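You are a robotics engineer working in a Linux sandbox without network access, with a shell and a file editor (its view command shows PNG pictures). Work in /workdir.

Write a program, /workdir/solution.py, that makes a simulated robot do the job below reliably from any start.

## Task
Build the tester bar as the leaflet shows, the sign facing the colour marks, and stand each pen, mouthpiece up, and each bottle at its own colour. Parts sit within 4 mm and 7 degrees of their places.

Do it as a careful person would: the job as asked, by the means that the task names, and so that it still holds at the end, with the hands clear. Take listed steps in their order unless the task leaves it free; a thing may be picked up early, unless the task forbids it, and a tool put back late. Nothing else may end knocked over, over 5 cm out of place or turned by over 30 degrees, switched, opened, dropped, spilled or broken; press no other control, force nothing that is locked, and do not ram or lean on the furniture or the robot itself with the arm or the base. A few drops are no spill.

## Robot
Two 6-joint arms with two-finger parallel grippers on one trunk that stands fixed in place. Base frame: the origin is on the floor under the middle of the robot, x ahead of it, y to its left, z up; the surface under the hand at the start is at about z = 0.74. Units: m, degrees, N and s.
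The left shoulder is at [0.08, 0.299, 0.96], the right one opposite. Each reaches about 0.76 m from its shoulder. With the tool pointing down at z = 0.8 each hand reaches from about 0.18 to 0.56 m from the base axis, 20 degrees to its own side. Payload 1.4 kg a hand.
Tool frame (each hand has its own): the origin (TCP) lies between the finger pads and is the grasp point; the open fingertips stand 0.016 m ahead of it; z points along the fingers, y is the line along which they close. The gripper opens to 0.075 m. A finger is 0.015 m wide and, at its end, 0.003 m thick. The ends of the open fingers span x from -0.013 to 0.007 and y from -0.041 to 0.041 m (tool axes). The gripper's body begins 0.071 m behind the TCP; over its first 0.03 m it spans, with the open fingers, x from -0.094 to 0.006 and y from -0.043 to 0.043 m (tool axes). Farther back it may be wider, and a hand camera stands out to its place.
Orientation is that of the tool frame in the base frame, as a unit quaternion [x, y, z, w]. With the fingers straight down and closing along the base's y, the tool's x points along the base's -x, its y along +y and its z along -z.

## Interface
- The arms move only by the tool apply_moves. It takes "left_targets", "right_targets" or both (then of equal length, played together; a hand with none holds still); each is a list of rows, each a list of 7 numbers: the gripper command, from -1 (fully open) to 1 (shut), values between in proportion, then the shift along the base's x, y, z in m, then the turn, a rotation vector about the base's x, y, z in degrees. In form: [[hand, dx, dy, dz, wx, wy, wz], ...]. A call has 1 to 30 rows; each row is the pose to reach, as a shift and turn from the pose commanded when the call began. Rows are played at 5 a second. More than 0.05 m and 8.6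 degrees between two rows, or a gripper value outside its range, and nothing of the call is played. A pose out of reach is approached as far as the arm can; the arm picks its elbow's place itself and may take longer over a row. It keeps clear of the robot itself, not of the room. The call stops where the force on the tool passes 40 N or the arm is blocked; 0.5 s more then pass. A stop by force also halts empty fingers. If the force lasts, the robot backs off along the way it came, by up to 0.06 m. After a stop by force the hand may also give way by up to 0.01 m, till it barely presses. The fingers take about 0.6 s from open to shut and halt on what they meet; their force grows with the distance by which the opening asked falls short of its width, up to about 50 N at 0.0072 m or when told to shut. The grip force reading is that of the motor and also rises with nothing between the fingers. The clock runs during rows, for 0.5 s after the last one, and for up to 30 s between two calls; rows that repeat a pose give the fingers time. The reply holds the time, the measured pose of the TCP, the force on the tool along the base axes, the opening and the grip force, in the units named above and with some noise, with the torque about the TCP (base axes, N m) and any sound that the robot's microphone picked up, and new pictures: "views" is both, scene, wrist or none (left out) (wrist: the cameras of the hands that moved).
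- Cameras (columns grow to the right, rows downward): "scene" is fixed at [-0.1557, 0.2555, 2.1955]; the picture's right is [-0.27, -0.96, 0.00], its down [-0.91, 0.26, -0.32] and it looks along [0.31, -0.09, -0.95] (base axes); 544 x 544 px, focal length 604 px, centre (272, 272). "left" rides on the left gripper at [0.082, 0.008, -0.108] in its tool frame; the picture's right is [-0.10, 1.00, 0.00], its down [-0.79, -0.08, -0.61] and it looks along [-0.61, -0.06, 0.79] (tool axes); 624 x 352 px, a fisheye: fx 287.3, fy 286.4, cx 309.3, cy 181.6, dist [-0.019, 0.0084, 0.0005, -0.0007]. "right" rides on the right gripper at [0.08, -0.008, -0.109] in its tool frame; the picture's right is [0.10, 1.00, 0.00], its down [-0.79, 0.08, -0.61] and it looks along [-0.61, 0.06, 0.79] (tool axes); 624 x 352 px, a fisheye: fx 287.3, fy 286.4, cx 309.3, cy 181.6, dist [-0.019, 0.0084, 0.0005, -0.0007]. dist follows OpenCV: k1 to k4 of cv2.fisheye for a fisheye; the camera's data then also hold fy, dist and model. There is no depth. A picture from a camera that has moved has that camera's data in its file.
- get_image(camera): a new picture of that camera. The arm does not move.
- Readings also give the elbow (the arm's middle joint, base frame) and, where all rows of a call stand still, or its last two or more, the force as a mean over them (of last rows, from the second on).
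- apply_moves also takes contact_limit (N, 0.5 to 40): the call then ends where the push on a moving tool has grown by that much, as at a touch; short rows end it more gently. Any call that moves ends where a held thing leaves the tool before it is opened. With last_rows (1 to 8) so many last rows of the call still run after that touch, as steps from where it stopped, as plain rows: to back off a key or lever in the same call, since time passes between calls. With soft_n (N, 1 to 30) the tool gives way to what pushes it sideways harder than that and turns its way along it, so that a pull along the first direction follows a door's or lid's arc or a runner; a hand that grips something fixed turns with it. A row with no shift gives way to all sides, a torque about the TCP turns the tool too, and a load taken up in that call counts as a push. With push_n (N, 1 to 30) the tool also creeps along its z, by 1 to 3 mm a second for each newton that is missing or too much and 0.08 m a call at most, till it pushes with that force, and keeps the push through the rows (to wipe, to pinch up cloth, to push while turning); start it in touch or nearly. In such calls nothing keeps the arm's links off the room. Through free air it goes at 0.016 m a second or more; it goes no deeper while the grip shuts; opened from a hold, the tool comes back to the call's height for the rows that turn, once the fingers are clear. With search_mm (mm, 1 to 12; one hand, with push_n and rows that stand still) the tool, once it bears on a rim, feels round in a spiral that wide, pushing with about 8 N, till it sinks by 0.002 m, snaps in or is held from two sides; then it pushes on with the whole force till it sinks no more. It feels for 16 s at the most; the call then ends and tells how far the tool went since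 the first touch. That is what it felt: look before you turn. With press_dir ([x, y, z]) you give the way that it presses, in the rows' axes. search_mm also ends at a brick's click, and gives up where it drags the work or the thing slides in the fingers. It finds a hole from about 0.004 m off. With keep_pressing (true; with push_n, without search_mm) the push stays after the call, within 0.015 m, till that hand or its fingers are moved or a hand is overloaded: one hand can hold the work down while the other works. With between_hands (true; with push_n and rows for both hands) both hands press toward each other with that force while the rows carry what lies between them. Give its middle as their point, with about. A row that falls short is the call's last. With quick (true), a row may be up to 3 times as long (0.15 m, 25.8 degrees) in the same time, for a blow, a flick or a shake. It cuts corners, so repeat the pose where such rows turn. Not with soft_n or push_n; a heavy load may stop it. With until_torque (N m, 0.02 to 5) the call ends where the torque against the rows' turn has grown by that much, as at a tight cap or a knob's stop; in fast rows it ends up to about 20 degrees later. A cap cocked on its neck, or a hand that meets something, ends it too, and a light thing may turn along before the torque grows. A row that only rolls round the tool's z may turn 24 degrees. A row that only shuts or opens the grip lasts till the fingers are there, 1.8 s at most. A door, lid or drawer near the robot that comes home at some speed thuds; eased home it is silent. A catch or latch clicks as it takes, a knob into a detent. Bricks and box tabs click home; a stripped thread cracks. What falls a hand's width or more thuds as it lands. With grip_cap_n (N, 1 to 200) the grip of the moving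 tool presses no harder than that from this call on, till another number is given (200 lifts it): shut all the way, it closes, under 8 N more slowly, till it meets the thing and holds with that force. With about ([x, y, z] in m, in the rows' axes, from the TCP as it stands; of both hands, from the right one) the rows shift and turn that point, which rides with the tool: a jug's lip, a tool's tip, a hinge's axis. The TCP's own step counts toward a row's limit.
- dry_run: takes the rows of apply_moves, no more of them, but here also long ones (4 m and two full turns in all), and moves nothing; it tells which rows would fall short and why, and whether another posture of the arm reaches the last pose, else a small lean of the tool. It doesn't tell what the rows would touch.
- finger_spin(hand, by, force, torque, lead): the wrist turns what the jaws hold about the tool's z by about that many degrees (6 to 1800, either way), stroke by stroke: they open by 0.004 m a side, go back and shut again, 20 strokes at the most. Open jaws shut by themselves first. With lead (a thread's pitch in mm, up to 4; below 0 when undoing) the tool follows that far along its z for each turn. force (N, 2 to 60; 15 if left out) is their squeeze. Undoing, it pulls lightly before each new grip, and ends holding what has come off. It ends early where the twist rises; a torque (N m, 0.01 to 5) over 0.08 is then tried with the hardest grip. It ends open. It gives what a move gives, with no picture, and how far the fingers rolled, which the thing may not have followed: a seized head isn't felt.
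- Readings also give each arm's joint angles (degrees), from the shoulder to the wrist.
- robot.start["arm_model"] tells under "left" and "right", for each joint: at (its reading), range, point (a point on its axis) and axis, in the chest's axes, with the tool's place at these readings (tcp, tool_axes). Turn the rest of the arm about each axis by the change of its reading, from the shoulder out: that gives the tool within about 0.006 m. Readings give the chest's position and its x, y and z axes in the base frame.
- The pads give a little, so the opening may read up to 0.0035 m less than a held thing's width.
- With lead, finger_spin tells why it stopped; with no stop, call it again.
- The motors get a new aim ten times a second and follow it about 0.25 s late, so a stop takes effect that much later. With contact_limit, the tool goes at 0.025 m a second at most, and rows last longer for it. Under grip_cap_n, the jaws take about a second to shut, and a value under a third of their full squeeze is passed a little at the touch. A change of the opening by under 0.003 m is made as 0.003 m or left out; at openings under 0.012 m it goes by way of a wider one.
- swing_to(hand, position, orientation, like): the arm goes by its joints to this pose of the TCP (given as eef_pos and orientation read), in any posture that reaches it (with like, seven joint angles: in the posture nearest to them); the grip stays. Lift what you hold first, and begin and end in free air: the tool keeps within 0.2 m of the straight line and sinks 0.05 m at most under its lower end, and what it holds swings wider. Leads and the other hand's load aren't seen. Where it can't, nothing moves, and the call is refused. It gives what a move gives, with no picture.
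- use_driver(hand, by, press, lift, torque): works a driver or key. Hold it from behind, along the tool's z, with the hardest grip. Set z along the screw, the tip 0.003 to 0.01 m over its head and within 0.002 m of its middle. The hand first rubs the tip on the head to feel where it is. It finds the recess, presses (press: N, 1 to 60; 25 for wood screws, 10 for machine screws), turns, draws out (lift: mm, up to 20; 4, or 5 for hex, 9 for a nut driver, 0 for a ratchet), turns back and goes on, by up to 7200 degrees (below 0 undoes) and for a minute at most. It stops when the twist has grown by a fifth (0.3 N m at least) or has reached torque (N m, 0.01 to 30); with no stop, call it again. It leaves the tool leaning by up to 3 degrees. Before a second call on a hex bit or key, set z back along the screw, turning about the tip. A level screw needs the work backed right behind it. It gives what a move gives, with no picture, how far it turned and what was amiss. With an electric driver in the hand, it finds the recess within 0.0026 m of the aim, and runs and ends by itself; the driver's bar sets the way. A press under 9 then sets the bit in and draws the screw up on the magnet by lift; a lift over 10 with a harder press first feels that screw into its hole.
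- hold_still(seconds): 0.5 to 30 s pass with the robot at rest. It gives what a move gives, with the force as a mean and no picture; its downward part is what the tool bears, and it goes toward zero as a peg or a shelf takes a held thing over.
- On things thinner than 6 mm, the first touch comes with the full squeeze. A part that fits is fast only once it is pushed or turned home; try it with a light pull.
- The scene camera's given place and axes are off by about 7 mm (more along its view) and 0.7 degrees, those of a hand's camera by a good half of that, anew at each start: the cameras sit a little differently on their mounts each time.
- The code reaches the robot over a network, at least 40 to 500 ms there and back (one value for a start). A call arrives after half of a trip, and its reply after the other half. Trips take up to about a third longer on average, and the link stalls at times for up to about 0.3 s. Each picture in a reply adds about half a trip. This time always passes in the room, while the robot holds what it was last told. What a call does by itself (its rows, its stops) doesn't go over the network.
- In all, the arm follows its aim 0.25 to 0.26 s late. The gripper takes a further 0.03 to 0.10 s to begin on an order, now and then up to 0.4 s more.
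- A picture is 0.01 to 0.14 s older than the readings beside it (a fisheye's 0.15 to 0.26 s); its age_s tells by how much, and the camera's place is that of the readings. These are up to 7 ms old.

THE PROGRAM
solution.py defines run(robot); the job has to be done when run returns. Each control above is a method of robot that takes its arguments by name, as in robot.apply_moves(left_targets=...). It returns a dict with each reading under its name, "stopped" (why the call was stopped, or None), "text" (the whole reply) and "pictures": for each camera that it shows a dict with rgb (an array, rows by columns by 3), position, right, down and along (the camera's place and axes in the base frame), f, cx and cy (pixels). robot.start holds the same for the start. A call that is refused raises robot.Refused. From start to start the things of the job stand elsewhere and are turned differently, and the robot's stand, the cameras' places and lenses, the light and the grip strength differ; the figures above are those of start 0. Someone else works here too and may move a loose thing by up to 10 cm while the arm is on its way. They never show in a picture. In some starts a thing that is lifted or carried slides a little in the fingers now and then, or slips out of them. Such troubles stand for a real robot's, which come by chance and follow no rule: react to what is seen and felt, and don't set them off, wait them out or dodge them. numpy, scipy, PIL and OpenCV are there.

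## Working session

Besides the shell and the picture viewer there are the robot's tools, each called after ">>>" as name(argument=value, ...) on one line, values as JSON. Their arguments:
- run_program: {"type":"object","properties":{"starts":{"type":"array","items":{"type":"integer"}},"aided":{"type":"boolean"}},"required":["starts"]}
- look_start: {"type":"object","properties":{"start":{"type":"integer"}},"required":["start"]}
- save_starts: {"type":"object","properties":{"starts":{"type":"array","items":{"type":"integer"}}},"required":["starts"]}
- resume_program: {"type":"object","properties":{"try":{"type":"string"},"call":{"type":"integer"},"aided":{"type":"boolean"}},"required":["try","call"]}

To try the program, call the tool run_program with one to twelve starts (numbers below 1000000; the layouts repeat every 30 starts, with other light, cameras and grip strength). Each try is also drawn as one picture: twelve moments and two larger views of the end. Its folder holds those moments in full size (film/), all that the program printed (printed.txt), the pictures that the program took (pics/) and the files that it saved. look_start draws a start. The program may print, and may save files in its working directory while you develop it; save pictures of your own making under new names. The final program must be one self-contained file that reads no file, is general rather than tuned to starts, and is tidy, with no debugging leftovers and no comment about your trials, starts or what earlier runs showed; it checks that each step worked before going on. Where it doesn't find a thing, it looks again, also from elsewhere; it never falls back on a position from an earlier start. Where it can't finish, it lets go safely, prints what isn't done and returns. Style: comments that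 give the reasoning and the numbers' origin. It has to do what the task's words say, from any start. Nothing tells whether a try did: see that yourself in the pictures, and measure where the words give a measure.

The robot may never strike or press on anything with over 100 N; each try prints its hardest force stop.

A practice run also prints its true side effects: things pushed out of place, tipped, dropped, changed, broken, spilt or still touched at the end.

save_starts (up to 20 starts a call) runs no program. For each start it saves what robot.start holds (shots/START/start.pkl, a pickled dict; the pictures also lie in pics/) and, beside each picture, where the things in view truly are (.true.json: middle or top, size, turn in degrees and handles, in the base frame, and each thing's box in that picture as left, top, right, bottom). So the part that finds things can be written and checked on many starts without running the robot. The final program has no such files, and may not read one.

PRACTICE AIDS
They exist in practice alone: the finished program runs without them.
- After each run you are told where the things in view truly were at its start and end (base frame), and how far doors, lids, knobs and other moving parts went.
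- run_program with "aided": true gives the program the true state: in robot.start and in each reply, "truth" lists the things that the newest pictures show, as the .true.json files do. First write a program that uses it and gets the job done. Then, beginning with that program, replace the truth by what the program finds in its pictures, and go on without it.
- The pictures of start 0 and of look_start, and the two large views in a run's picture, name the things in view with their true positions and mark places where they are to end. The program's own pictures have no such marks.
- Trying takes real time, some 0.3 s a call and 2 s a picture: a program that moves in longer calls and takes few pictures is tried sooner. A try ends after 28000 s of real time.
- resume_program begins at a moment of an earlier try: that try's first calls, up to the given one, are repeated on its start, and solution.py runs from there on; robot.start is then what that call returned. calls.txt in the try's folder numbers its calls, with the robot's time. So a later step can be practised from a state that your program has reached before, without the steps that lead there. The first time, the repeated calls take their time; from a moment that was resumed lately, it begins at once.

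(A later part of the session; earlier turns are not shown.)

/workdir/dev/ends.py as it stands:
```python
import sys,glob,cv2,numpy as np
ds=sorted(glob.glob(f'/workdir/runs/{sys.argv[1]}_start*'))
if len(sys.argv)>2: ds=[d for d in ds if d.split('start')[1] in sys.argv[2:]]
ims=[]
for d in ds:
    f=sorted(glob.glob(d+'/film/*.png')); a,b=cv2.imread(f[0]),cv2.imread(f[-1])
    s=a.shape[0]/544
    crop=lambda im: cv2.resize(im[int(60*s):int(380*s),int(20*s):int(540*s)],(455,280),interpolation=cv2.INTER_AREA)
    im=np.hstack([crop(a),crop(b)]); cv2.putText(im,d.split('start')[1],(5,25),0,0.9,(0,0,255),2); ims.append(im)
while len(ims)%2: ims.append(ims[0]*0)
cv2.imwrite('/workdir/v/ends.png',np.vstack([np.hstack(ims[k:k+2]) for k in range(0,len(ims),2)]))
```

>>> run_program(starts=[56,57,58,59,60,61,62,63,64,65,66,67])

```text
start 56: the program ran to its end; ended at 1116 s after 541 calls; force stops 0; side effects: none; picture: runs/033_start56/film.png
truly, at the start (base frame, m): tester bar base middle [0.384, 0.114, 0.751], turned 63.0 degrees; side panel middle [0.442, 0.375, 0.79], turned -91.0 degrees; side panel middle [0.441, 0.315, 0.79], turned -91.0 degrees; pen shelf middle [0.269, 0.402, 0.757], turned -100.0 degrees; sign middle [0.563, 0.364, 0.79], turned -85.0 degrees; brown tester pen middle [0.592, -0.184, 0.81], turned 104.0 degrees; tobacco tester bottle middle [0.357, -0.176, 0.771], turned -73.0 degrees; green tester pen middle [0.559, -0.053, 0.81], turned 104.0 degrees; menthol tester bottle middle [0.291, -0.076, 0.771], turned -28.0 degrees; yellow tester pen middle [0.603, -0.227, 0.81], turned 104.0 degrees; vanilla tester bottle middle [0.493, -0.096, 0.771], turned -81.0 degrees; red tester pen middle [0.57, -0.097,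 0.81], turned 104.0 degrees; cherry tester bottle middle [0.298, -0.227, 0.771], turned 80.0 degrees; blue tester pen middle [0.581, -0.14, 0.81], turned 104.0 degrees; blueberry tester bottle middle [0.426, -0.173, 0.771], turned -66.0 degrees; shelf rest middle [0.269, 0.402, 0.747], turned -100.0 degrees
truly, at the end (base frame, m): tester bar base middle [0.377, 0.15, 0.751], turned -34.0 degrees; side panel middle [0.296, 0.23, 0.791], turned -34.0 degrees; side panel middle [0.482, 0.105, 0.791], turned -34.0 degrees; pen shelf middle [0.383, 0.157, 0.812], turned 146.0 degrees; sign middle [0.401, 0.186, 0.845], turned -34.0 degrees; brown tester pen middle [0.316, 0.202, 0.819], turned 148.0 degrees; tobacco tester bottle middle [0.293, 0.168, 0.782], turned -39.0 degrees; green tester pen middle [0.349, 0.18, 0.819], turned 158.0 degrees; menthol tester bottle middle [0.326, 0.145, 0.782], turned -44.0 degrees; yellow tester pen middle [0.383, 0.158, 0.819], turned 158.0 degrees; vanilla tester bottle middle [0.359, 0.124, 0.782], turned -50.0 degrees; red tester pen middle [0.415, 0.135, 0.819], turned 158.0 degrees; cherry tester bottle middle [0.392, 0.1, 0.782], turned 64.0 degrees; blue tester pen middle [0.449, 0.113, 0.819], turned 158.0 degrees; blueberry tester bottle middle [0.426, 0.079, 0.782], turned -33.0 degrees; shelf rest middle [0.269, 0.402, 0.747], turned -100.0 degrees
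all parts are in their places

start 57: the program ran to its end; ended at 1088 s after 491 calls; force stops 0; side effects: none; picture: runs/033_start57/film.png
truly, at the start (base frame, m): tester bar base middle [0.52, 0.153, 0.751], turned 175.0 degrees; side panel middle [0.507, 0.475, 0.79], turned -95.0 degrees; side panel middle [0.501, 0.415, 0.79], turned -95.0 degrees; pen shelf middle [0.374, 0.424, 0.757], turned -88.0 degrees; sign middle [0.654, 0.466, 0.79], turned -74.0 degrees; brown tester pen middle [0.601, -0.164, 0.81], turned 98.0 degrees; tobacco tester bottle middle [0.427, -0.181, 0.771], turned -66.0 degrees; green tester pen middle [0.582, -0.03, 0.81], turned 98.0 degrees; menthol tester bottle middle [0.362, 0.018, 0.771], turned -77.0 degrees; yellow tester pen middle [0.608, -0.208, 0.81], turned 98.0 degrees; vanilla tester bottle middle [0.478, -0.031, 0.771], turned 48.0 degrees; red tester pen middle [0.589, -0.075, 0.81], turned 98.0 degrees; cherry tester bottle middle [0.412, -0.028, 0.771], turned -166.0 degrees; blue tester pen middle [0.595, -0.119, 0.81], turned 98.0 degrees; blueberry tester bottle middle [0.409, -0.13, 0.771], turned -147.0 degrees; shelf rest middle [0.374, 0.424, 0.747], turned -88.0 degrees
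truly, at the end (base frame, m): tester bar base middle [0.401, 0.139, 0.751], turned -43.0 degrees; side panel middle [0.333, 0.231, 0.791], turned -43.0 degrees; side panel middle [0.498, 0.079, 0.791], turned -42.0 degrees; pen shelf middle [0.407, 0.147, 0.812], turned 137.0 degrees; sign middle [0.43, 0.172, 0.845], turned -42.0 degrees; brown tester pen middle [0.349, 0.2, 0.819], turned 149.0 degrees; tobacco tester bottle middle [0.321, 0.17, 0.782], turned -30.0 degrees; green tester pen middle [0.378, 0.173, 0.819], turned 149.0 degrees; menthol tester bottle middle [0.35, 0.143, 0.782], turned -77.0 degrees; yellow tester pen middle [0.408, 0.146, 0.819], turned 137.0 degrees; vanilla tester bottle middle [0.379, 0.116, 0.782], turned 60.0 degrees; red tester pen middle [0.436, 0.119, 0.819], turned 149.0 degrees; cherry tester bottle middle [0.408, 0.089, 0.782], turned -154.0 degrees; blue tester pen middle [0.466, 0.092, 0.819], turned 150.0 degrees; blueberry tester bottle middle [0.438, 0.061, 0.782], turned -123.0 degrees; shelf rest middle [0.374, 0.424, 0.747], turned -88.0 degrees
all parts are in their places

start 58: the program ran to its end; ended at 873 s after 460 calls; force stops 0; side effects: none; picture: runs/033_start58/film.png
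truly, at the start (base frame, m): tester bar base middle [0.36, 0.051, 0.751], turned -130.0 degrees; side panel middle [0.382, 0.36, 0.79], turned -92.0 degrees; side panel middle [0.38, 0.3, 0.79], turned -92.0 degrees; pen shelf middle [0.282, 0.363, 0.757], turned -80.0 degrees; sign middle [0.487, 0.375, 0.79], turned -89.0 degrees; brown tester pen middle [0.513, -0.299, 0.81], turned 70.0 degrees; tobacco tester bottle middle [0.308, -0.364, 0.771], turned -169.0 degrees; green tester pen middle [0.559, -0.172, 0.81], turned 70.0 degrees; menthol tester bottle middle [0.397, -0.119, 0.771], turned 7.0 degrees; yellow tester pen middle [0.497, -0.341, 0.81], turned 70.0 degrees; vanilla tester bottle middle [0.354, -0.166, 0.771], turned -89.0 degrees; red tester pen middle [0.543, -0.214, 0.81], turned 70.0 degrees; cherry tester bottle middle [0.213, -0.254, 0.771], turned -169.0 degrees; blue tester pen middle [0.528, -0.257, 0.81], turned 70.0 degrees; blueberry tester bottle middle [0.279, -0.125, 0.771], turned -117.0 degrees; shelf rest middle [0.282, 0.363, 0.747], turned -80.0 degrees
truly, at the end (base frame, m): tester bar base middle [0.364, 0.075, 0.751], turned -42.0 degrees; side panel middle [0.295, 0.166, 0.791], turned -42.0 degrees; side panel middle [0.462, 0.016, 0.791], turned -42.0 degrees; pen shelf middle [0.37, 0.082, 0.812], turned 138.0 degrees; sign middle [0.392, 0.108, 0.845], turned -42.0 degrees; brown tester pen middle [0.31, 0.135, 0.819], turned 151.0 degrees; tobacco tester bottle middle [0.308, -0.364, 0.771], turned -169.0 degrees; green tester pen middle [0.34, 0.108, 0.819], turned 150.0 degrees; menthol tester bottle middle [0.397, -0.119, 0.771], turned 7.0 degrees; yellow tester pen middle [0.37, 0.082, 0.819], turned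 126.0 degrees; vanilla tester bottle middle [0.354, -0.166, 0.771], turned -89.0 degrees; red tester pen middle [0.4, 0.055, 0.819], turned 150.0 degrees; cherry tester bottle middle [0.284, -0.291, 0.771], turned -179.0 degrees; blue tester pen middle [0.429, 0.029, 0.819], turned 150.0 degrees; blueberry tester bottle middle [0.402, -0.003, 0.782], turned -140.0 degrees; shelf rest middle [0.282, 0.363, 0.747], turned -80.0 degrees
the red bottle is out of reach
no hand can get a hold of the base
no hand can get a hold of the base
no hand can get a hold of the base
no hand can get a hold of the base
no hand can get a hold of the base
no hand can get a hold of the base
no hand can get a hold of the base
no hand can get a hold of the base
no hand can get a hold of the base
no hand can get a hold of the base
no hand can get a hold of the base
no hand can get a hold of the base
no hand can get a hold of the base
not done: red bottle, yellow bottle, green bottle, brown bottle

start 59: the program ran to its end; ended at 1145 s after 615 calls; force stops 0; side effects: none; picture: runs/033_start59/film.png
truly, at the start (base frame, m): tester bar base middle [0.423, 0.081, 0.751], turned 30.0 degrees; side panel middle [0.42, 0.462, 0.79], turned -100.0 degrees; side panel middle [0.41, 0.403, 0.79], turned -100.0 degrees; pen shelf middle [0.302, 0.375, 0.757], turned -85.0 degrees; sign middle [0.513, 0.357, 0.79], turned -98.0 degrees; brown tester pen middle [0.541, -0.272, 0.81], turned 83.0 degrees; tobacco tester bottle middle [0.416, -0.396, 0.771], turned -165.0 degrees; green tester pen middle [0.557, -0.138, 0.81], turned 83.0 degrees; menthol tester bottle middle [0.315, -0.146, 0.771], turned 112.0 degrees; yellow tester pen middle [0.535, -0.317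, 0.81], turned 83.0 degrees; vanilla tester bottle middle [0.361, -0.141, 0.771], turned 119.0 degrees; red tester pen middle [0.551, -0.183, 0.81], turned 83.0 degrees; cherry tester bottle middle [0.377, -0.278, 0.771], turned -53.0 degrees; blue tester pen middle [0.546, -0.227, 0.81], turned 83.0 degrees; blueberry tester bottle middle [0.329, -0.198, 0.771], turned -150.0 degrees; shelf rest middle [0.302, 0.375, 0.747], turned -85.0 degrees
truly, at the end (base frame, m): tester bar base middle [0.333, 0.131, 0.751], turned -20.0 degrees; side panel middle [0.235, 0.19, 0.791], turned -20.0 degrees; side panel middle [0.446, 0.113, 0.791], turned -20.0 degrees; pen shelf middle [0.336, 0.141, 0.812], turned 160.0 degrees; sign middle [0.349, 0.172, 0.845], turned -20.0 degrees; brown tester pen middle [0.261, 0.168, 0.819], turned 172.0 degrees; tobacco tester bottle middle [0.248, 0.129, 0.782], turned -83.0 degrees; green tester pen middle [0.299, 0.154, 0.819], turned 171.0 degrees; menthol tester bottle middle [0.285, 0.115, 0.782], turned 121.0 degrees; yellow tester pen middle [0.336, 0.141, 0.819], turned 160.0 degrees; vanilla tester bottle middle [0.322, 0.102, 0.782], turned 153.0 degrees; red tester pen middle [0.374, 0.127, 0.819], turned 172.0 degrees; cherry tester bottle middle [0.359, 0.087, 0.782], turned -7.0 degrees; blue tester pen middle [0.411, 0.113, 0.819], turned 172.0 degrees; blueberry tester bottle middle [0.398, 0.074, 0.782], turned -128.0 degrees; shelf rest middle [0.302, 0.375, 0.747], turned -85.0 degrees
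all parts are in their places

start 60: the program ran to its end; ended at 1274 s after 509 calls; force stops 0; side effects: none; picture: runs/033_start60/film.png
truly, at the start (base frame, m): tester bar base middle [0.404, 0.26, 0.751], turned 83.0 degrees; side panel middle [0.409, 0.627, 0.79], turned -111.0 degrees; side panel middle [0.387, 0.571, 0.79], turned -111.0 degrees; pen shelf middle [0.271, 0.552, 0.757], turned -106.0 degrees; sign middle [0.515, 0.489, 0.79], turned -82.0 degrees; brown tester pen middle [0.501, -0.111, 0.81], turned 83.0 degrees; tobacco tester bottle middle [0.356, -0.126, 0.771], turned -65.0 degrees; green tester pen middle [0.518, 0.023, 0.81], turned 83.0 degrees; menthol tester bottle middle [0.282, 0.06, 0.771], turned -105.0 degrees; yellow tester pen middle [0.495, -0.156, 0.81], turned 83.0 degrees; vanilla tester bottle middle [0.473, 0.094, 0.771], turned -2.0 degrees; red tester pen middle [0.512, -0.022, 0.81], turned 83.0 degrees; cherry tester bottle middle [0.246, -0.088, 0.771], turned -165.0 degrees; blue tester pen middle [0.506, -0.066, 0.81], turned 83.0 degrees; blueberry tester bottle middle [0.4, -0.011, 0.771], turned 156.0 degrees; shelf rest middle [0.271, 0.552, 0.747], turned -106.0 degrees
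truly, at the end (base frame, m): tester bar base middle [0.374, 0.231, 0.751], turned -106.0 degrees; side panel middle [0.426, 0.333, 0.791], turned -106.0 degrees; side panel middle [0.364, 0.118, 0.791], turned -106.0 degrees; pen shelf middle [0.384, 0.228, 0.812], turned -106.0 degrees; sign middle [0.416, 0.218, 0.845], turned -106.0 degrees; brown tester pen middle [0.405, 0.305, 0.819], turned 110.0 degrees; tobacco tester bottle middle [0.365, 0.317, 0.782], turned -21.0 degrees; green tester pen middle [0.395, 0.266, 0.819], turned 122.0 degrees; menthol tester bottle middle [0.355, 0.279, 0.782], turned -49.0 degrees; yellow tester pen middle [0.383, 0.229, 0.819], turned 109.0 degrees; vanilla tester bottle middle [0.343, 0.24, 0.782], turned -56.0 degrees; red tester pen middle [0.372, 0.19, 0.82], turned 122.0 degrees; cherry tester bottle middle [0.332, 0.202, 0.782], turned -109.0 degrees; blue tester pen middle [0.361, 0.152, 0.82], turned 110.0 degrees; blueberry tester bottle middle [0.32, 0.164, 0.782], turned 175.0 degrees; shelf rest middle [0.271, 0.552, 0.747], turned -106.0 degrees
the base has moved
all parts are in their places

start 61: the program ran to its end; ended at 975 s after 477 calls; force stops 0; side effects: none; picture: runs/033_start61/film.png
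truly, at the start (base frame, m): tester bar base middle [0.424, 0.047, 0.751], turned 43.0 degrees; side panel middle [0.462, 0.378, 0.79], turned -99.0 degrees; side panel middle [0.453, 0.319, 0.79], turned -99.0 degrees; pen shelf middle [0.349, 0.32, 0.757], turned -90.0 degrees; sign middle [0.603, 0.213, 0.79], turned -93.0 degrees; brown tester pen middle [0.608, -0.236, 0.81], turned 84.0 degrees; tobacco tester bottle middle [0.393, -0.21, 0.771], turned 88.0 degrees; green tester pen middle [0.623, -0.102, 0.81], turned 84.0 degrees; menthol tester bottle middle [0.273, -0.176, 0.771], turned -102.0 degrees; yellow tester pen middle [0.603, -0.281, 0.81], turned 84.0 degrees; vanilla tester bottle middle [0.409, -0.126, 0.771], turned 70.0 degrees; red tester pen middle [0.618, -0.147, 0.81], turned 84.0 degrees; cherry tester bottle middle [0.435, -0.239, 0.771], turned -2.0 degrees; blue tester pen middle [0.613, -0.191, 0.81], turned 84.0 degrees; blueberry tester bottle middle [0.5, -0.262, 0.771], turned -4.0 degrees; shelf rest middle [0.349, 0.32, 0.747], turned -90.0 degrees
truly, at the end (base frame, m): tester bar base middle [0.364, 0.066, 0.751], turned -31.0 degrees; side panel middle [0.28, 0.143, 0.791], turned -31.0 degrees; side panel middle [0.471, 0.027, 0.791], turned -31.0 degrees; pen shelf middle [0.369, 0.074, 0.812], turned 149.0 degrees; sign middle [0.387, 0.103, 0.845], turned -31.0 degrees; brown tester pen middle [0.3, 0.115, 0.819], turned 161.0 degrees; tobacco tester bottle middle [0.279, 0.08, 0.782], turned 132.0 degrees; green tester pen middle [0.335, 0.095, 0.819], turned 149.0 degrees; menthol tester bottle middle [0.314, 0.059, 0.782], turned -116.0 degrees; yellow tester pen middle [0.369, 0.073, 0.819], turned 137.0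 degrees; vanilla tester bottle middle [0.347, 0.039, 0.782], turned 104.0 degrees; red tester pen middle [0.403, 0.054, 0.819], turned 161.0 degrees; cherry tester bottle middle [0.381, 0.017, 0.782], turned 42.0 degrees; blue tester pen middle [0.437, 0.032, 0.819], turned 161.0 degrees; blueberry tester bottle middle [0.415, -0.004, 0.782], turned 54.0 degrees; shelf rest middle [0.349, 0.32, 0.747], turned -90.0 degrees
all parts are in their places

start 62: the program ran to its end; ended at 1358 s after 609 calls; force stops 0; side effects: none; picture: runs/033_start62/film.png
truly, at the start (base frame, m): tester bar base middle [0.528, 0.186, 0.751], turned -177.0 degrees; side panel middle [0.514, 0.457, 0.79], turned -72.0 degrees; side panel middle [0.532, 0.4, 0.79], turned -72.0 degrees; pen shelf middle [0.383, 0.502, 0.757], turned -87.0 degrees; sign middle [0.66, 0.551, 0.79], turned -96.0 degrees; brown tester pen middle [0.628, -0.098, 0.81], turned 71.0 degrees; tobacco tester bottle middle [0.317, -0.106, 0.771], turned 59.0 degrees; green tester pen middle [0.672, 0.03, 0.81], turned 71.0 degrees; menthol tester bottle middle [0.464, 0.069, 0.771], turned 5.0 degrees; yellow tester pen middle [0.613, -0.14, 0.81], turned 71.0 degrees; vanilla tester bottle middle [0.489, 0.006, 0.771], turned -2.0 degrees; red tester pen middle [0.657, -0.013, 0.81], turned 71.0 degrees; cherry tester bottle middle [0.409, -0.178, 0.771], turned -52.0 degrees; blue tester pen middle [0.643, -0.055, 0.81], turned 71.0 degrees; blueberry tester bottle middle [0.398, -0.021, 0.771], turned -29.0 degrees; panel block middle [0.523, 0.428, 0.749], turned -72.0 degrees
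truly, at the end (base frame, m): tester bar base middle [0.376, 0.202, 0.751], turned -112.0 degrees; side panel middle [0.439, 0.298, 0.791], turned -112.0 degrees; side panel middle [0.355, 0.09, 0.791], turned -112.0 degrees; pen shelf middle [0.386, 0.199, 0.812], turned -112.0 degrees; sign middle [0.417, 0.186, 0.845], turned -112.0 degrees; brown tester pen middle [0.416, 0.272, 0.82], turned 80.0 degrees; tobacco tester bottle middle [0.377, 0.288, 0.782], turned 97.0 degrees; green tester pen middle [0.401, 0.235, 0.819], turned 67.0 degrees; menthol tester bottle middle [0.361, 0.252, 0.782], turned 78.0 degrees; yellow tester pen middle [0.386, 0.199, 0.819], turned 92.0 degrees; vanilla tester bottle middle [0.346, 0.214, 0.782], turned -11.0 degrees; red tester pen middle [0.371, 0.161, 0.819], turned 79.0 degrees; cherry tester bottle middle [0.331, 0.177, 0.782], turned -25.0 degrees; blue tester pen middle [0.355, 0.125, 0.819], turned 79.0 degrees; blueberry tester bottle middle [0.317, 0.14, 0.782], turned -17.0 degrees; shelf rest middle [0.383, 0.502, 0.747], turned -87.0 degrees
the base has moved
the panel block has moved
the left arm stopped: stopped in row 9 (left hand): the held thing left the tool; the commanded pose is now the measured one
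the shelf has slipped out of the fingers
a pose is out of reach
the sign block is not where it was
the sign block has moved
the sign block has moved
the sign block has moved
the sign block has moved
all parts are in their places

start 63: the program ran to its end; ended at 1115 s after 606 calls; force stops 0; side effects: none; picture: runs/033_start63/film.png
truly, at the start (base frame, m): tester bar base middle [0.442, 0.104, 0.751], turned 111.0 degrees; side panel middle [0.433, 0.38, 0.79], turned -110.0 degrees; side panel middle [0.412, 0.323, 0.79], turned -110.0 degrees; pen shelf middle [0.253, 0.368, 0.757], turned -93.0 degrees; sign middle [0.524, 0.4, 0.79], turned -90.0 degrees; brown tester pen middle [0.546, -0.281, 0.81], turned 92.0 degrees; tobacco tester bottle middle [0.306, -0.235, 0.771], turned 68.0 degrees; green tester pen middle [0.54, -0.146, 0.81], turned 92.0 degrees; menthol tester bottle middle [0.236, -0.016, 0.771], turned -24.0 degrees; yellow tester pen middle [0.548, -0.326, 0.81], turned 92.0 degrees; vanilla tester bottle middle [0.327, -0.107, 0.771], turned -141.0 degrees; red tester pen middle [0.542, -0.191, 0.81], turned 92.0 degrees; cherry tester bottle middle [0.352, -0.287, 0.771], turned -10.0 degrees; blue tester pen middle [0.544, -0.236, 0.81], turned 92.0 degrees; blueberry tester bottle middle [0.306, -0.062, 0.771], turned -17.0 degrees; shelf rest middle [0.253, 0.368, 0.747], turned -93.0 degrees
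truly, at the end (base frame, m): tester bar base middle [0.378, 0.127, 0.751], turned -29.0 degrees; side panel middle [0.291, 0.201, 0.791], turned -29.0 degrees; side panel middle [0.486, 0.091, 0.791], turned -29.0 degrees; pen shelf middle [0.382, 0.136, 0.812], turned 151.0 degrees; sign middle [0.4, 0.165, 0.845], turned -29.0 degrees; brown tester pen middle [0.313, 0.174, 0.819], turned 162.0 degrees; tobacco tester bottle middle [0.293, 0.138, 0.782], turned 68.0 degrees; green tester pen middle [0.347, 0.155, 0.819], turned 162.0 degrees; menthol tester bottle middle [0.327, 0.118, 0.782], turned -60.0 degrees; yellow tester pen middle [0.383, 0.135, 0.819], turned 150.0 degrees; vanilla tester bottle middle [0.362, 0.099, 0.782], turned -128.0 degrees; red tester pen middle [0.417, 0.115, 0.819], turned 162.0 degrees; cherry tester bottle middle [0.397, 0.079, 0.782], turned 15.0 degrees; blue tester pen middle [0.452, 0.096, 0.819], turned 163.0 degrees; blueberry tester bottle middle [0.431, 0.059, 0.782], turned -16.0 degrees; shelf rest middle [0.253, 0.368, 0.747], turned -93.0 degrees
the sign block has moved
all parts are in their places

start 64: the program ran to its end; ended at 1091 s after 550 calls; force stops 0; side effects: none; picture: runs/033_start64/film.png
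truly, at the start (base frame, m): tester bar base middle [0.41, 0.092, 0.751], turned 113.0 degrees; side panel middle [0.429, 0.4, 0.79], turned -117.0 degrees; side panel middle [0.401, 0.346, 0.79], turned -117.0 degrees; pen shelf middle [0.3, 0.393, 0.757], turned -95.0 degrees; sign middle [0.547, 0.33, 0.79], turned -94.0 degrees; brown tester pen middle [0.58, -0.252, 0.81], turned 104.0 degrees; tobacco tester bottle middle [0.273, -0.241, 0.771], turned -22.0 degrees; green tester pen middle [0.546, -0.121, 0.81], turned 104.0 degrees; menthol tester bottle middle [0.246, -0.186, 0.771], turned -48.0 degrees; yellow tester pen middle [0.591, -0.295, 0.81], turned 104.0 degrees; vanilla tester bottle middle [0.376, -0.109, 0.771], turned 151.0 degrees; red tester pen middle [0.557, -0.165, 0.81], turned 104.0 degrees; cherry tester bottle middle [0.223, -0.107, 0.771], turned 56.0 degrees; blue tester pen middle [0.569, -0.208, 0.81], turned 104.0 degrees; blueberry tester bottle middle [0.309, -0.187, 0.771], turned 57.0 degrees; shelf rest middle [0.3, 0.393, 0.747], turned -95.0 degrees
truly, at the end (base frame, m): tester bar base middle [0.355, 0.113, 0.751], turned -30.0 degrees; side panel middle [0.268, 0.188, 0.791], turned -30.0 degrees; side panel middle [0.463, 0.077, 0.791], turned -30.0 degrees; pen shelf middle [0.359, 0.123, 0.812], turned 150.0 degrees; sign middle [0.377, 0.151, 0.845], turned -30.0 degrees; brown tester pen middle [0.29, 0.163, 0.819], turned 162.0 degrees; tobacco tester bottle middle [0.269, 0.125, 0.782], turned -25.0 degrees; green tester pen middle [0.325, 0.142, 0.819], turned 162.0 degrees; menthol tester bottle middle [0.304, 0.105, 0.782], turned -72.0 degrees; yellow tester pen middle [0.359, 0.122, 0.82], turned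 162.0 degrees; vanilla tester bottle middle [0.339, 0.085, 0.782], turned 176.0 degrees; red tester pen middle [0.394, 0.102, 0.819], turned 162.0 degrees; cherry tester bottle middle [0.373, 0.065, 0.782], turned 19.0 degrees; blue tester pen middle [0.43, 0.082, 0.819], turned 162.0 degrees; blueberry tester bottle middle [0.408, 0.046, 0.782], turned 58.0 degrees; shelf rest middle [0.3, 0.393, 0.747], turned -95.0 degrees
the red bottle has moved
the red bottle has moved
the red bottle has moved
the red bottle has moved
all parts are in their places

start 65: the program ran to its end; ended at 991 s after 506 calls; force stops 0; side effects: none; picture: runs/033_start65/film.png
truly, at the start (base frame, m): tester bar base middle [0.523, 0.222, 0.751], turned -21.0 degrees; side panel middle [0.465, 0.536, 0.79], turned -104.0 degrees; side panel middle [0.45, 0.477, 0.79], turned -104.0 degrees; pen shelf middle [0.297, 0.5, 0.757], turned -92.0 degrees; sign middle [0.619, 0.513, 0.79], turned -95.0 degrees; brown tester pen middle [0.64, -0.064, 0.81], turned 111.0 degrees; tobacco tester bottle middle [0.439, -0.208, 0.771], turned 150.0 degrees; green tester pen middle [0.592, 0.063, 0.81], turned 111.0 degrees; menthol tester bottle middle [0.322, -0.026, 0.771], turned 64.0 degrees; yellow tester pen middle [0.656, -0.106, 0.81], turned 111.0 degrees; vanilla tester bottle middle [0.522, 0.05, 0.771], turned -106.0 degrees; red tester pen middle [0.608, 0.021, 0.81], turned 111.0 degrees; cherry tester bottle middle [0.427, -0.03, 0.771], turned -31.0 degrees; blue tester pen middle [0.624, -0.021, 0.81], turned 111.0 degrees; blueberry tester bottle middle [0.378, -0.136, 0.771], turned 119.0 degrees; shelf rest middle [0.297, 0.5, 0.747], turned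 -92.0 degrees
truly, at the end (base frame, m): tester bar base middle [0.348, 0.233, 0.751], turned -35.0 degrees; side panel middle [0.269, 0.315, 0.791], turned -35.0 degrees; side panel middle [0.452, 0.186, 0.791], turned -35.0 degrees; pen shelf middle [0.354, 0.241, 0.812], turned 145.0 degrees; sign middle [0.374, 0.268, 0.845], turned -35.0 degrees; brown tester pen middle [0.289, 0.286, 0.819], turned 157.0 degrees; tobacco tester bottle middle [0.264, 0.253, 0.782], turned -157.0 degrees; green tester pen middle [0.321, 0.265, 0.819], turned -166.0 degrees; menthol tester bottle middle [0.298, 0.23, 0.782], turned 59.0 degrees; yellow tester pen middle [0.354, 0.241, 0.819], turned 145.0 degrees; vanilla tester bottle middle [0.33, 0.206, 0.782], turned -88.0 degrees; red tester pen middle [0.386, 0.217, 0.819], turned 157.0 degrees; cherry tester bottle middle [0.362, 0.183, 0.782], turned -13.0 degrees; blue tester pen middle [0.419, 0.194, 0.819], turned 157.0 degrees; blueberry tester bottle middle [0.395, 0.161, 0.782], turned 149.0 degrees; shelf rest middle [0.297, 0.5, 0.747], turned -92.0 degrees
the base has moved
all parts are in their places

start 66: the program ran to its end; ended at 1248 s after 530 calls; force stops 0; side effects: none; picture: runs/033_start66/film.png
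truly, at the start (base frame, m): tester bar base middle [0.354, 0.251, 0.751], turned -18.0 degrees; side panel middle [0.359, 0.531, 0.79], turned -68.0 degrees; side panel middle [0.381, 0.476, 0.79], turned -68.0 degrees; pen shelf middle [0.225, 0.512, 0.757], turned -91.0 degrees; sign middle [0.517, 0.524, 0.79], turned -91.0 degrees; brown tester pen middle [0.489, -0.086, 0.81], turned 80.0 degrees; tobacco tester bottle middle [0.362, -0.178, 0.771], turned -153.0 degrees; green tester pen middle [0.513, 0.047, 0.81], turned 80.0 degrees; menthol tester bottle middle [0.317, -0.063, 0.771], turned -124.0 degrees; yellow tester pen middle [0.481, -0.131, 0.81], turned 80.0 degrees; vanilla tester bottle middle [0.413, -0.001, 0.771], turned -19.0 degrees; red tester pen middle [0.505, 0.002, 0.81], turned 80.0 degrees; cherry tester bottle middle [0.232, -0.114, 0.771], turned -113.0 degrees; blue tester pen middle [0.497, -0.042, 0.81], turned 80.0 degrees; blueberry tester bottle middle [0.286, -0.113, 0.771], turned -77.0 degrees; panel block middle [0.37, 0.504, 0.749], turned -68.0 degrees
truly, at the end (base frame, m): tester bar base middle [0.403, 0.249, 0.751], turned -100.0 degrees; side panel middle [0.445, 0.356, 0.791], turned -100.0 degrees; side panel middle [0.406, 0.135, 0.791], turned -100.0 degrees; pen shelf middle [0.414, 0.248, 0.812], turned -100.0 degrees; sign middle [0.447, 0.242, 0.845], turned -100.0 degrees; brown tester pen middle [0.427, 0.327, 0.819], turned 116.0 degrees; tobacco tester bottle middle [0.385, 0.333, 0.782], turned -102.0 degrees; green tester pen middle [0.42, 0.287, 0.819], turned 92.0 degrees; menthol tester bottle middle [0.378, 0.294, 0.782], turned -74.0 degrees; yellow tester pen middle [0.413, 0.247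, 0.819], turned 116.0 degrees; vanilla tester bottle middle [0.372, 0.255, 0.782], turned 7.0 degrees; red tester pen middle [0.407, 0.208, 0.819], turned 92.0 degrees; cherry tester bottle middle [0.364, 0.216, 0.782], turned -28.0 degrees; blue tester pen middle [0.399, 0.169, 0.819], turned 116.0 degrees; blueberry tester bottle middle [0.359, 0.176, 0.782], turned -28.0 degrees; shelf rest middle [0.225, 0.512, 0.747], turned -91.0 degrees
the sign cannot be made out in the fingers
all parts are in their places

start 67: the program ran to its end; ended at 1098 s after 473 calls; force stops 0; side effects: none; picture: runs/033_start67/film.png
truly, at the start (base frame, m): tester bar base middle [0.363, 0.176, 0.751], turned -93.0 degrees; side panel middle [0.418, 0.546, 0.79], turned -78.0 degrees; side panel middle [0.43, 0.487, 0.79], turned -78.0 degrees; pen shelf middle [0.244, 0.46, 0.757], turned -85.0 degrees; sign middle [0.529, 0.448, 0.79], turned -98.0 degrees; brown tester pen middle [0.483, -0.193, 0.81], turned 86.0 degrees; tobacco tester bottle middle [0.363, -0.254, 0.771], turned 123.0 degrees; green tester pen middle [0.491, -0.059, 0.81], turned 86.0 degrees; menthol tester bottle middle [0.229, 0.087, 0.771], turned 46.0 degrees; yellow tester pen middle [0.48, -0.238, 0.81], turned 86.0 degrees; vanilla tester bottle middle [0.466, 0.099, 0.771], turned 15.0 degrees; red tester pen middle [0.488, -0.104, 0.81], turned 86.0 degrees; cherry tester bottle middle [0.251, -0.051, 0.771], turned -180.0 degrees; blue tester pen middle [0.486, -0.149, 0.81], turned 86.0 degrees; blueberry tester bottle middle [0.286, 0.013, 0.771], turned 155.0 degrees; shelf rest middle [0.244, 0.46, 0.747], turned -85.0 degrees
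truly, at the end (base frame, m): tester bar base middle [0.361, 0.206, 0.751], turned -107.0 degrees; side panel middle [0.413, 0.307, 0.791], turned -106.0 degrees; side panel middle [0.35, 0.092, 0.791], turned -106.0 degrees; pen shelf middle [0.37, 0.203, 0.812], turned -106.0 degrees; sign middle [0.403, 0.194, 0.845], turned -106.0 degrees; brown tester pen middle [0.392, 0.28, 0.819], turned 121.0 degrees; tobacco tester bottle middle [0.352, 0.292, 0.782], turned 166.0 degrees; green tester pen middle [0.381, 0.242, 0.819], turned 122.0 degrees; menthol tester bottle middle [0.341, 0.254, 0.782], turned 124.0 degrees; yellow tester pen middle [0.37, 0.204, 0.819], turned 122.0 degrees; vanilla tester bottle middle [0.33, 0.216, 0.782], turned 94.0 degrees; red tester pen middle [0.358, 0.165, 0.819], turned 122.0 degrees; cherry tester bottle middle [0.318, 0.177, 0.782], turned -125.0 degrees; blue tester pen middle [0.348, 0.126, 0.819], turned 122.0 degrees; blueberry tester bottle middle [0.308, 0.139, 0.782], turned -173.0 degrees; shelf rest middle [0.243, 0.46, 0.747], turned -85.0 degrees
all parts are in their places
```

```bash
cd /workdir && cp solution.py sol_033.py && python3 dev/ends.py 033 && ls runs/033_start58 runs/033_start58/pics | head -20; ls runs/033_start58/pics | wc -l
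```

```text
runs/033_start58:
calls.txt
film
film.png
pics
printed.txt
solution.py

runs/033_start58/pics:
000_left.json
000_left.png
000_right.json
000_right.png
000_scene.json
000_scene.png
005_scene.json
005_scene.png
008_right.json
008_right.png
010_right.json
276
```

View /workdir/v/ends.png

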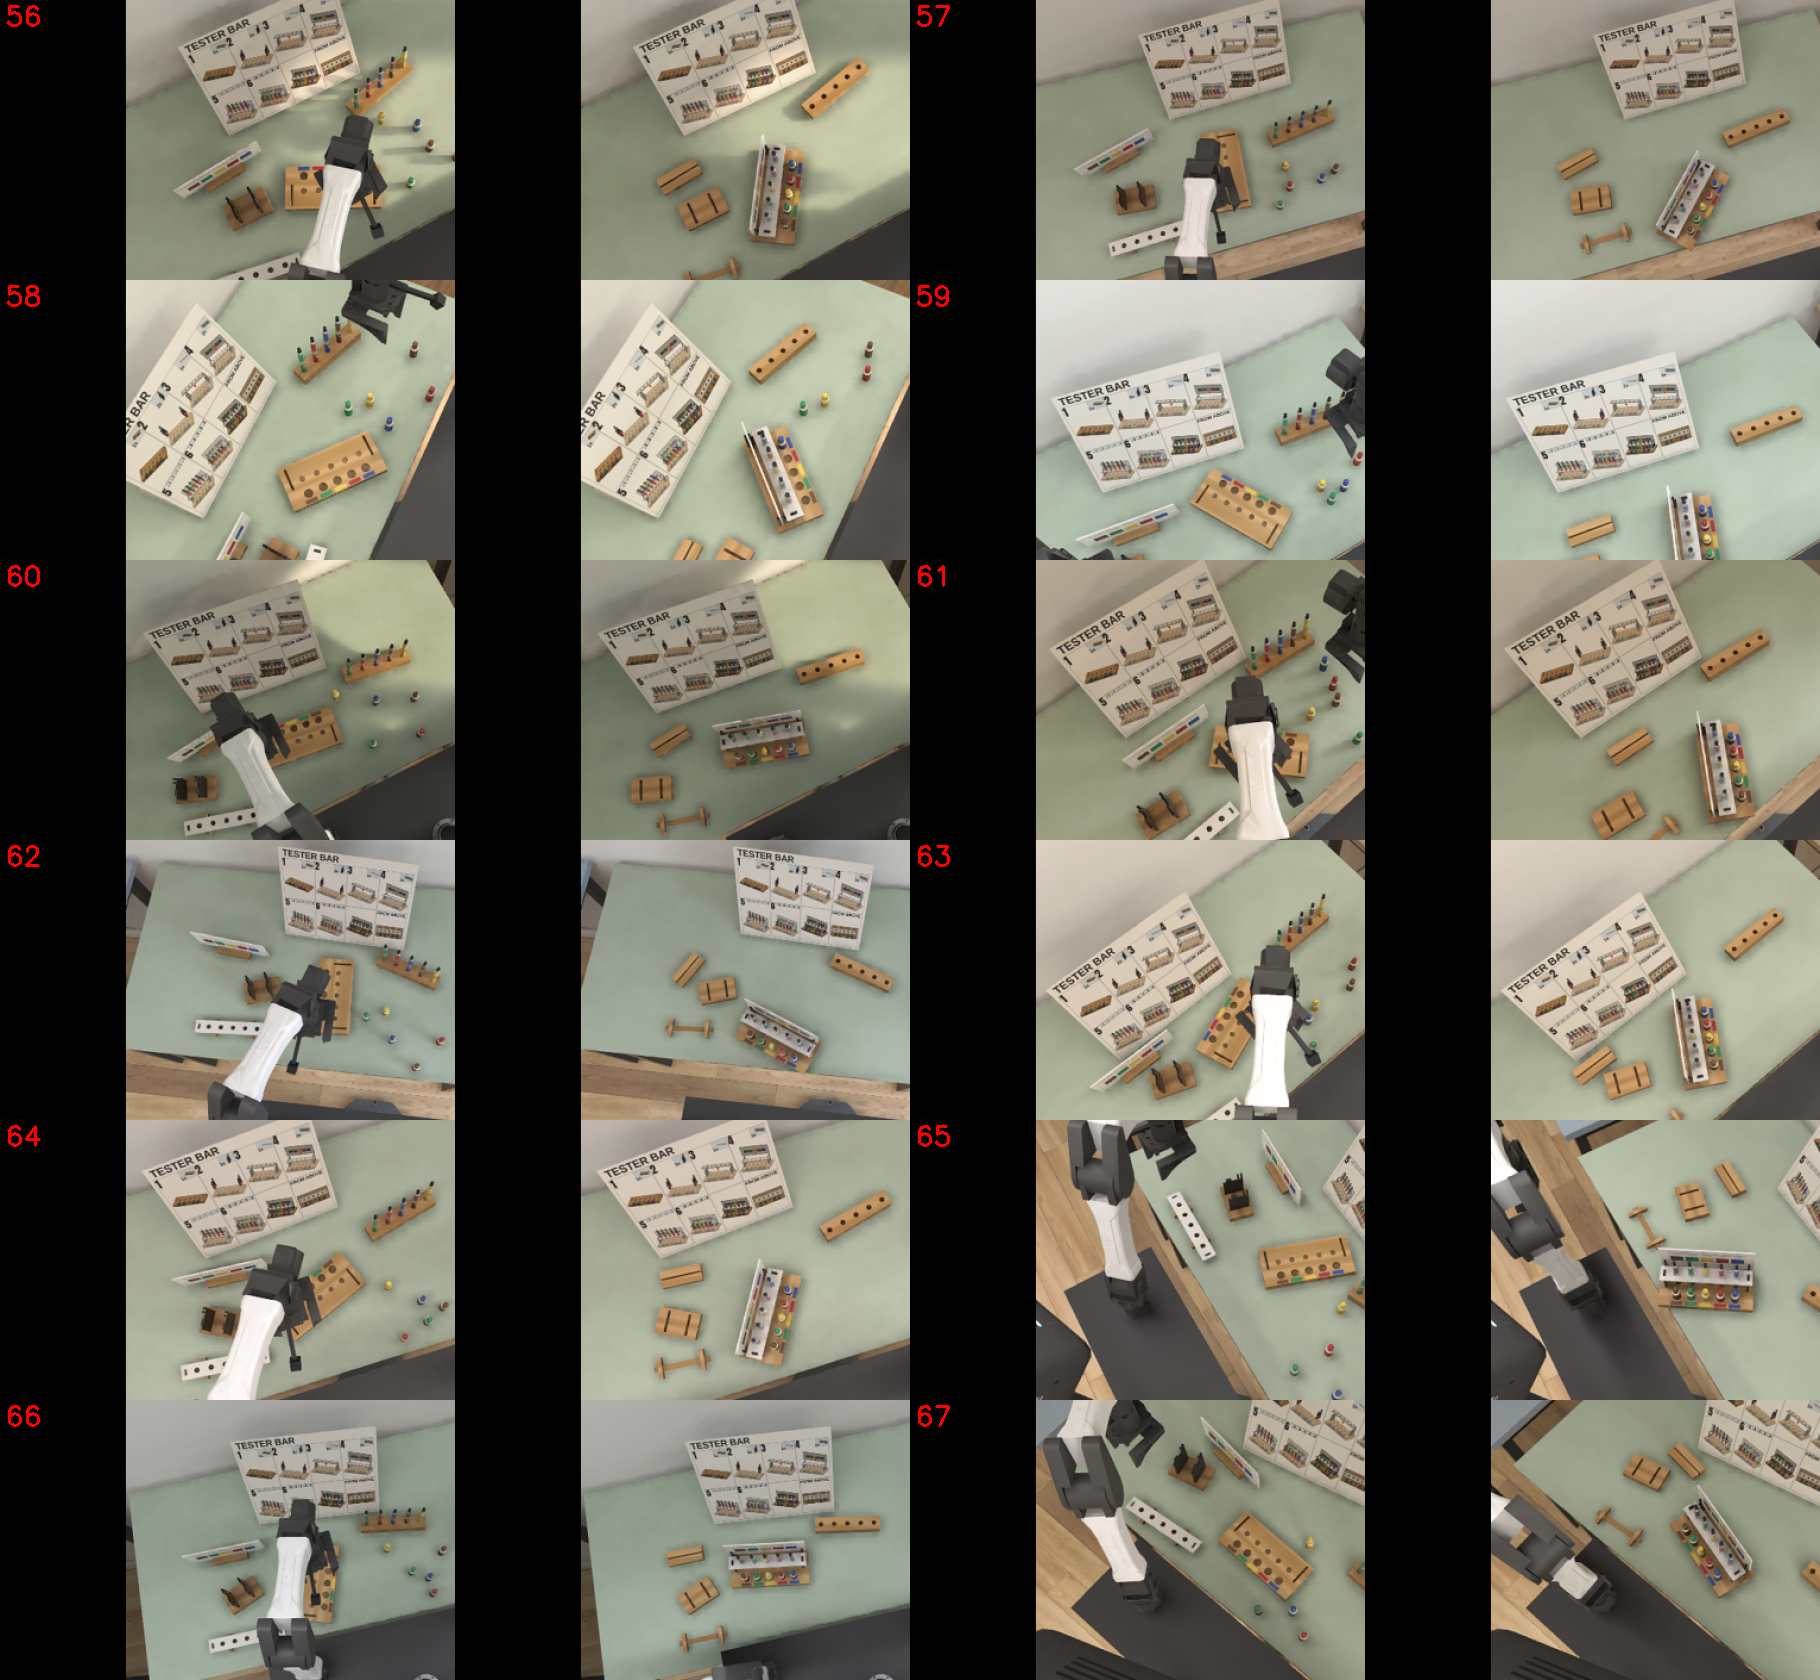

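View /workdir/runs/033_start62/film.png

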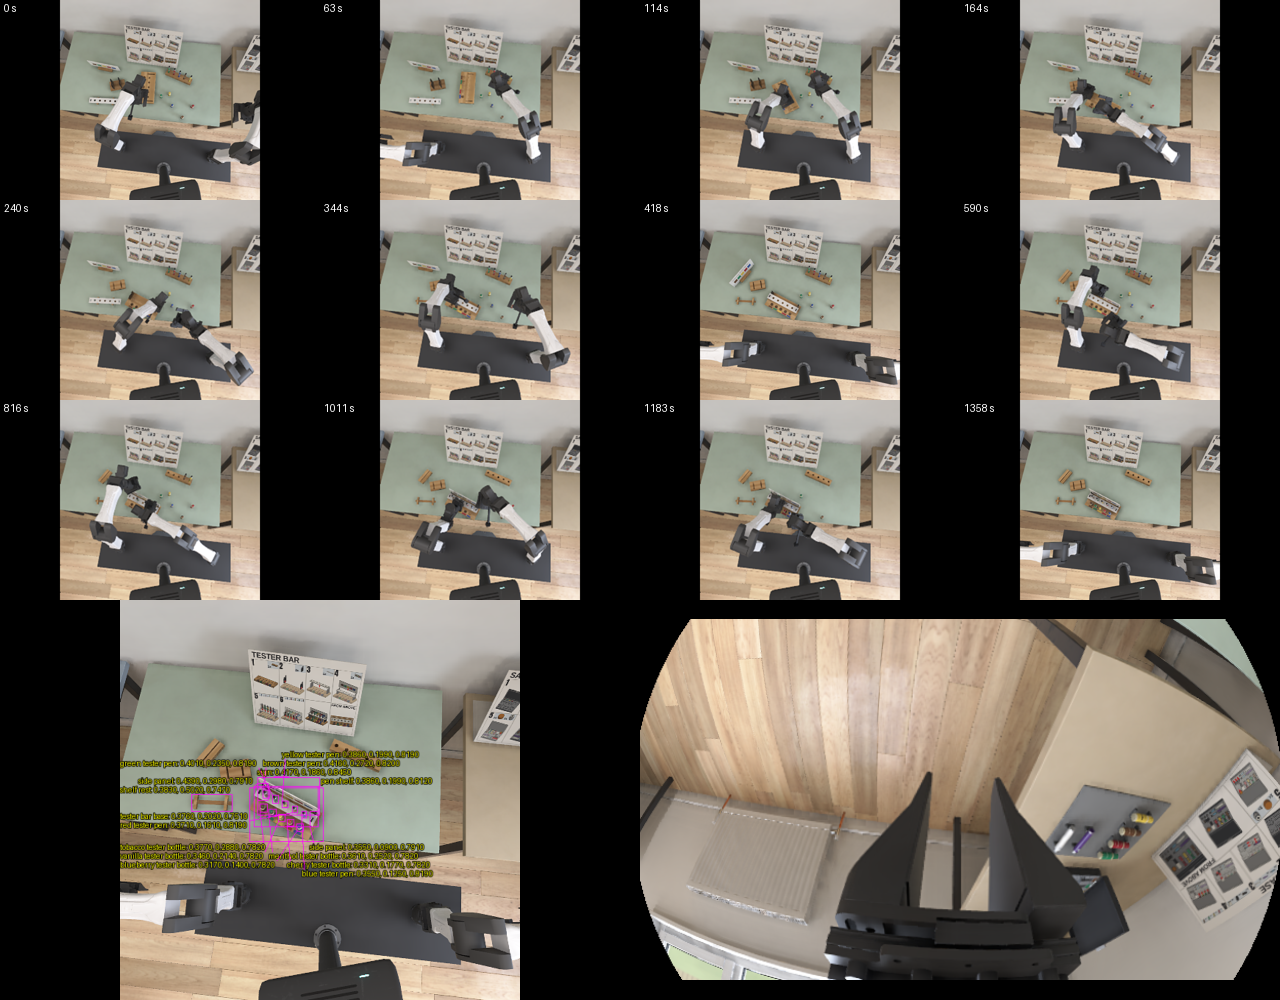

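```bash
cd /workdir && cat dev/cat.py; cat dev/ck.py | head -60; python3 -c "
import cv2,glob
print(cv2.imread(sorted(glob.glob('runs/033_start62/film/*.png'))[0]).shape)"; ls runs/033_start62/film; head -5 runs/033_start62/calls.txt | cut -c1-250; grep -n -i "stop\|refus\|short" runs/033_start62/calls.txt | cut -c1-220 | head -20
```

```text
import sys,cv2,numpy as np
d=sys.argv[1]; d=d if '_' in d else d.replace('.','_start')
ims=[]
for n in sys.argv[2:]:
    im=cv2.imread(f'/workdir/runs/{d}/o{int(n):03d}.jpg'); im=cv2.resize(im,(780,440)) if im.shape[0]!=im.shape[1] else np.pad(cv2.resize(im,(440,440)),((0,0),(0,340),(0,0)))
    cv2.putText(im,n,(5,25),0,0.9,(0,0,255),2); ims.append(im)
if len(ims)%2: ims.append(ims[0]*0)
cv2.imwrite('/workdir/v/cat.png',np.vstack([np.hstack(ims[k:k+2]) for k in range(0,len(ims),2)]))
import sys,glob,re; sys.path.insert(0,'/workdir/dev')
from devrun import *
from draw import *
import sol
def ck(run,n):
    if '_' not in run: run=run.replace('.','_start')
    J=pickle.load(open(f'/workdir/runs/{run}/ck_{n}.pkl','rb')); refresh(J); return J
def todo(J): return [p for p in J.parts if p not in J.done]
def parts_of_clearance(J,arm,q,opening,obstacles,load=None):
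    points,radii=arm.spheres(q,opening,load)
    d=dict(floor=(points[:,2]-radii).min()-TABLE_Z+.01,self=(cdist(points[:ELBOW],points[WRIST:])-radii[:ELBOW,None]-radii[WRIST:]).min()+15*MM,
      plate=(BODY[0].distance(points[2:])-radii[2:]).min()-8*MM,mast=(BODY[1].distance(points[2:])-radii[2:]).min()-8*MM)
    for c,r,v,h in obstacles:
        b=[b for b in J.bench.bodies() if b.hull is h][0]; d[label(b)]=(h.distance(apply(v,points))-radii).min()
    return ' '.join(f'{k} {v/MM:.0f}' for k,v in sorted(d.items(),key=lambda kv:kv[1])[:3])
def pics_of(run):
    """call number -> file of the picture taken by that call"""
    if '_' not in run: run=run.replace('.','_start')
    calls=[int(l.split()[0]) for l in open(f'/workdir/runs/{run}/calls.txt') if 'get_image' in l]
    files=sorted(f for f in glob.glob(f'/workdir/runs/{run}/pics/*.png') if '/000_' not in f)
    files.sort(key=lambda f:int(f.split('/')[-1].split('_')[0]))
    assert len(calls)==len(files),(len(calls),len(files))
    return dict(zip(calls,files))
def load_pic(J,f,width=None):
    """the picture, with its arm put where it was then"""
    d=json.load(open(f[:-3]+'json')); d['rgb']=cv2.imread(f)[...,::-1].copy(); side=f.split('_')[-1][:-4]
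    if side=='scene': return Picture(d,J.overhead)
    arm=J.arms[list(SIDES).index(side)]
    run=f[:f.index('/pics/')]; d0=json.load(open(run+f'/pics/000_{side}.json'))
    mount={'left':None}
    T=camera_pose(d)@inverse(nominal_mount(side,d0)); q=solve_joints(side,T)
    arm.read({side+'_eef_pos':T[:3,3],side+'_grip_width':arm.width if width is None else width,side+'_joint angles':np.insert(q,2,0)})
    return Picture(d,arm.camera)
_S=pickle.load(open('/workdir/shots/0/start.pkl','rb'))
def nominal_mount(side,d0=None):
    T=forward(side,np.delete(_S[side+'_joint angles'],2)); return inverse(T)@camera_pose(_S['pictures'][side])
(400, 640, 3)
00_0s.png
01_63s.png
02_114s.png
03_164s.png
04_240s.png
05_344s.png
06_418s.png
07_590s.png
08_816s.png
09_1011s.png
10_1183s.png
11_1358s.png
1 8.1 s apply_moves
2 14.7 s apply_moves
3 14.8 s get_image
4 49.8 s apply_moves
5 50.0 s get_image
```

```bash
cd /workdir && cat > dev/pv.py <<'E'
# pv.py run.start t0 t1 [every] : the program's pictures between two robot times
import sys,glob,cv2,numpy as np
run=sys.argv[1].replace('.','_start'); t0,t1=float(sys.argv[2]),float(sys.argv[3]); ev=int(sys.argv[4]) if len(sys.argv)>4 else 1
calls=[(int(l.split()[0]),float(l.split()[1])) for l in open(f'/workdir/runs/{run}/calls.txt') if 'get_image' in l]
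files=sorted((f for f in glob.glob(f'/workdir/runs/{run}/pics/*.png') if '/000_' not in f),key=lambda f:int(f.split('/')[-1].split('_')[0]))
assert len(calls)==len(files)
ims=[]
for (c,t),f in [x for x in zip(calls,files) if t0<=x[0][1]<=t1][::ev]:
    im=cv2.imread(f); im=cv2.resize(im,(468,264),interpolation=cv2.INTER_AREA) if im.shape[0]!=im.shape[1] else np.pad(cv2.resize(im,(264,264)),((0,0),(0,204),(0,0)))
    cv2.putText(im,f'c{c} {t:.0f}s '+f.split('_')[-1][:1],(5,20),0,0.6,(0,0,255),2); ims.append(im)
while len(ims)%4: ims.append(ims[0]*0)
cv2.imwrite('/workdir/v/pv.png',np.vstack([np.hstack(ims[k:k+4]) for k in range(0,len(ims),4)])); print(len(ims))
E
python3 dev/pv.py 033.62 280 520; awk '$2>290 && $2<400' runs/033_start62/calls.txt | tr '\n' ';' | sed 's/apply_moves/m/g; s/get_image/PIC/g'; cat runs/033_start62/printed.txt
```

```text
36
121 291.4 s m;122 291.6 s PIC;123 294.9 s m;124 295.0 s PIC;125 298.1 s m;126 298.2 s PIC;127 300.3 s m;128 302.0 s m;129 304.5 s m;130 310.6 s m;131 317.0 s m;132 317.1 s PIC;133 317.4 s PIC;134 321.1 s m;135 322.4 s m;136 322.5 s PIC;137 322.8 s PIC;138 324.7 s m;139 325.8 s m;140 326.9 s m;141 327.9 s m;142 328.1 s PIC;143 329.9 s m;144 331.3 s m;145 332.4 s m;146 332.6 s PIC;147 332.8 s PIC;148 334.8 s m;149 337.7 s m;150 337.9 s PIC;151 343.8 s m;152 347.7 s m;153 353.9 s m;154 359.8 s m;155 360.0 s PIC;156 363.7 s m;157 365.0 s m;158 365.1 s PIC;159 367.1 s hold_still;160 372.0 s m;161 376.3 s m;162 376.5 s PIC;163 380.1 s m;164 380.2 s PIC;165 387.9 s m;166 388.1 s PIC;167 396.1 s m;168 396.2 s PIC;the base has moved
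the panel block has moved
the left arm stopped: stopped in row 9 (left hand): the held thing left the tool; the commanded pose is now the measured one
the shelf has slipped out of the fingers
a pose is out of reach
the sign block is not where it was
the sign block has moved
the sign block has moved
the sign block has moved
the sign block has moved
all parts are in their places
```

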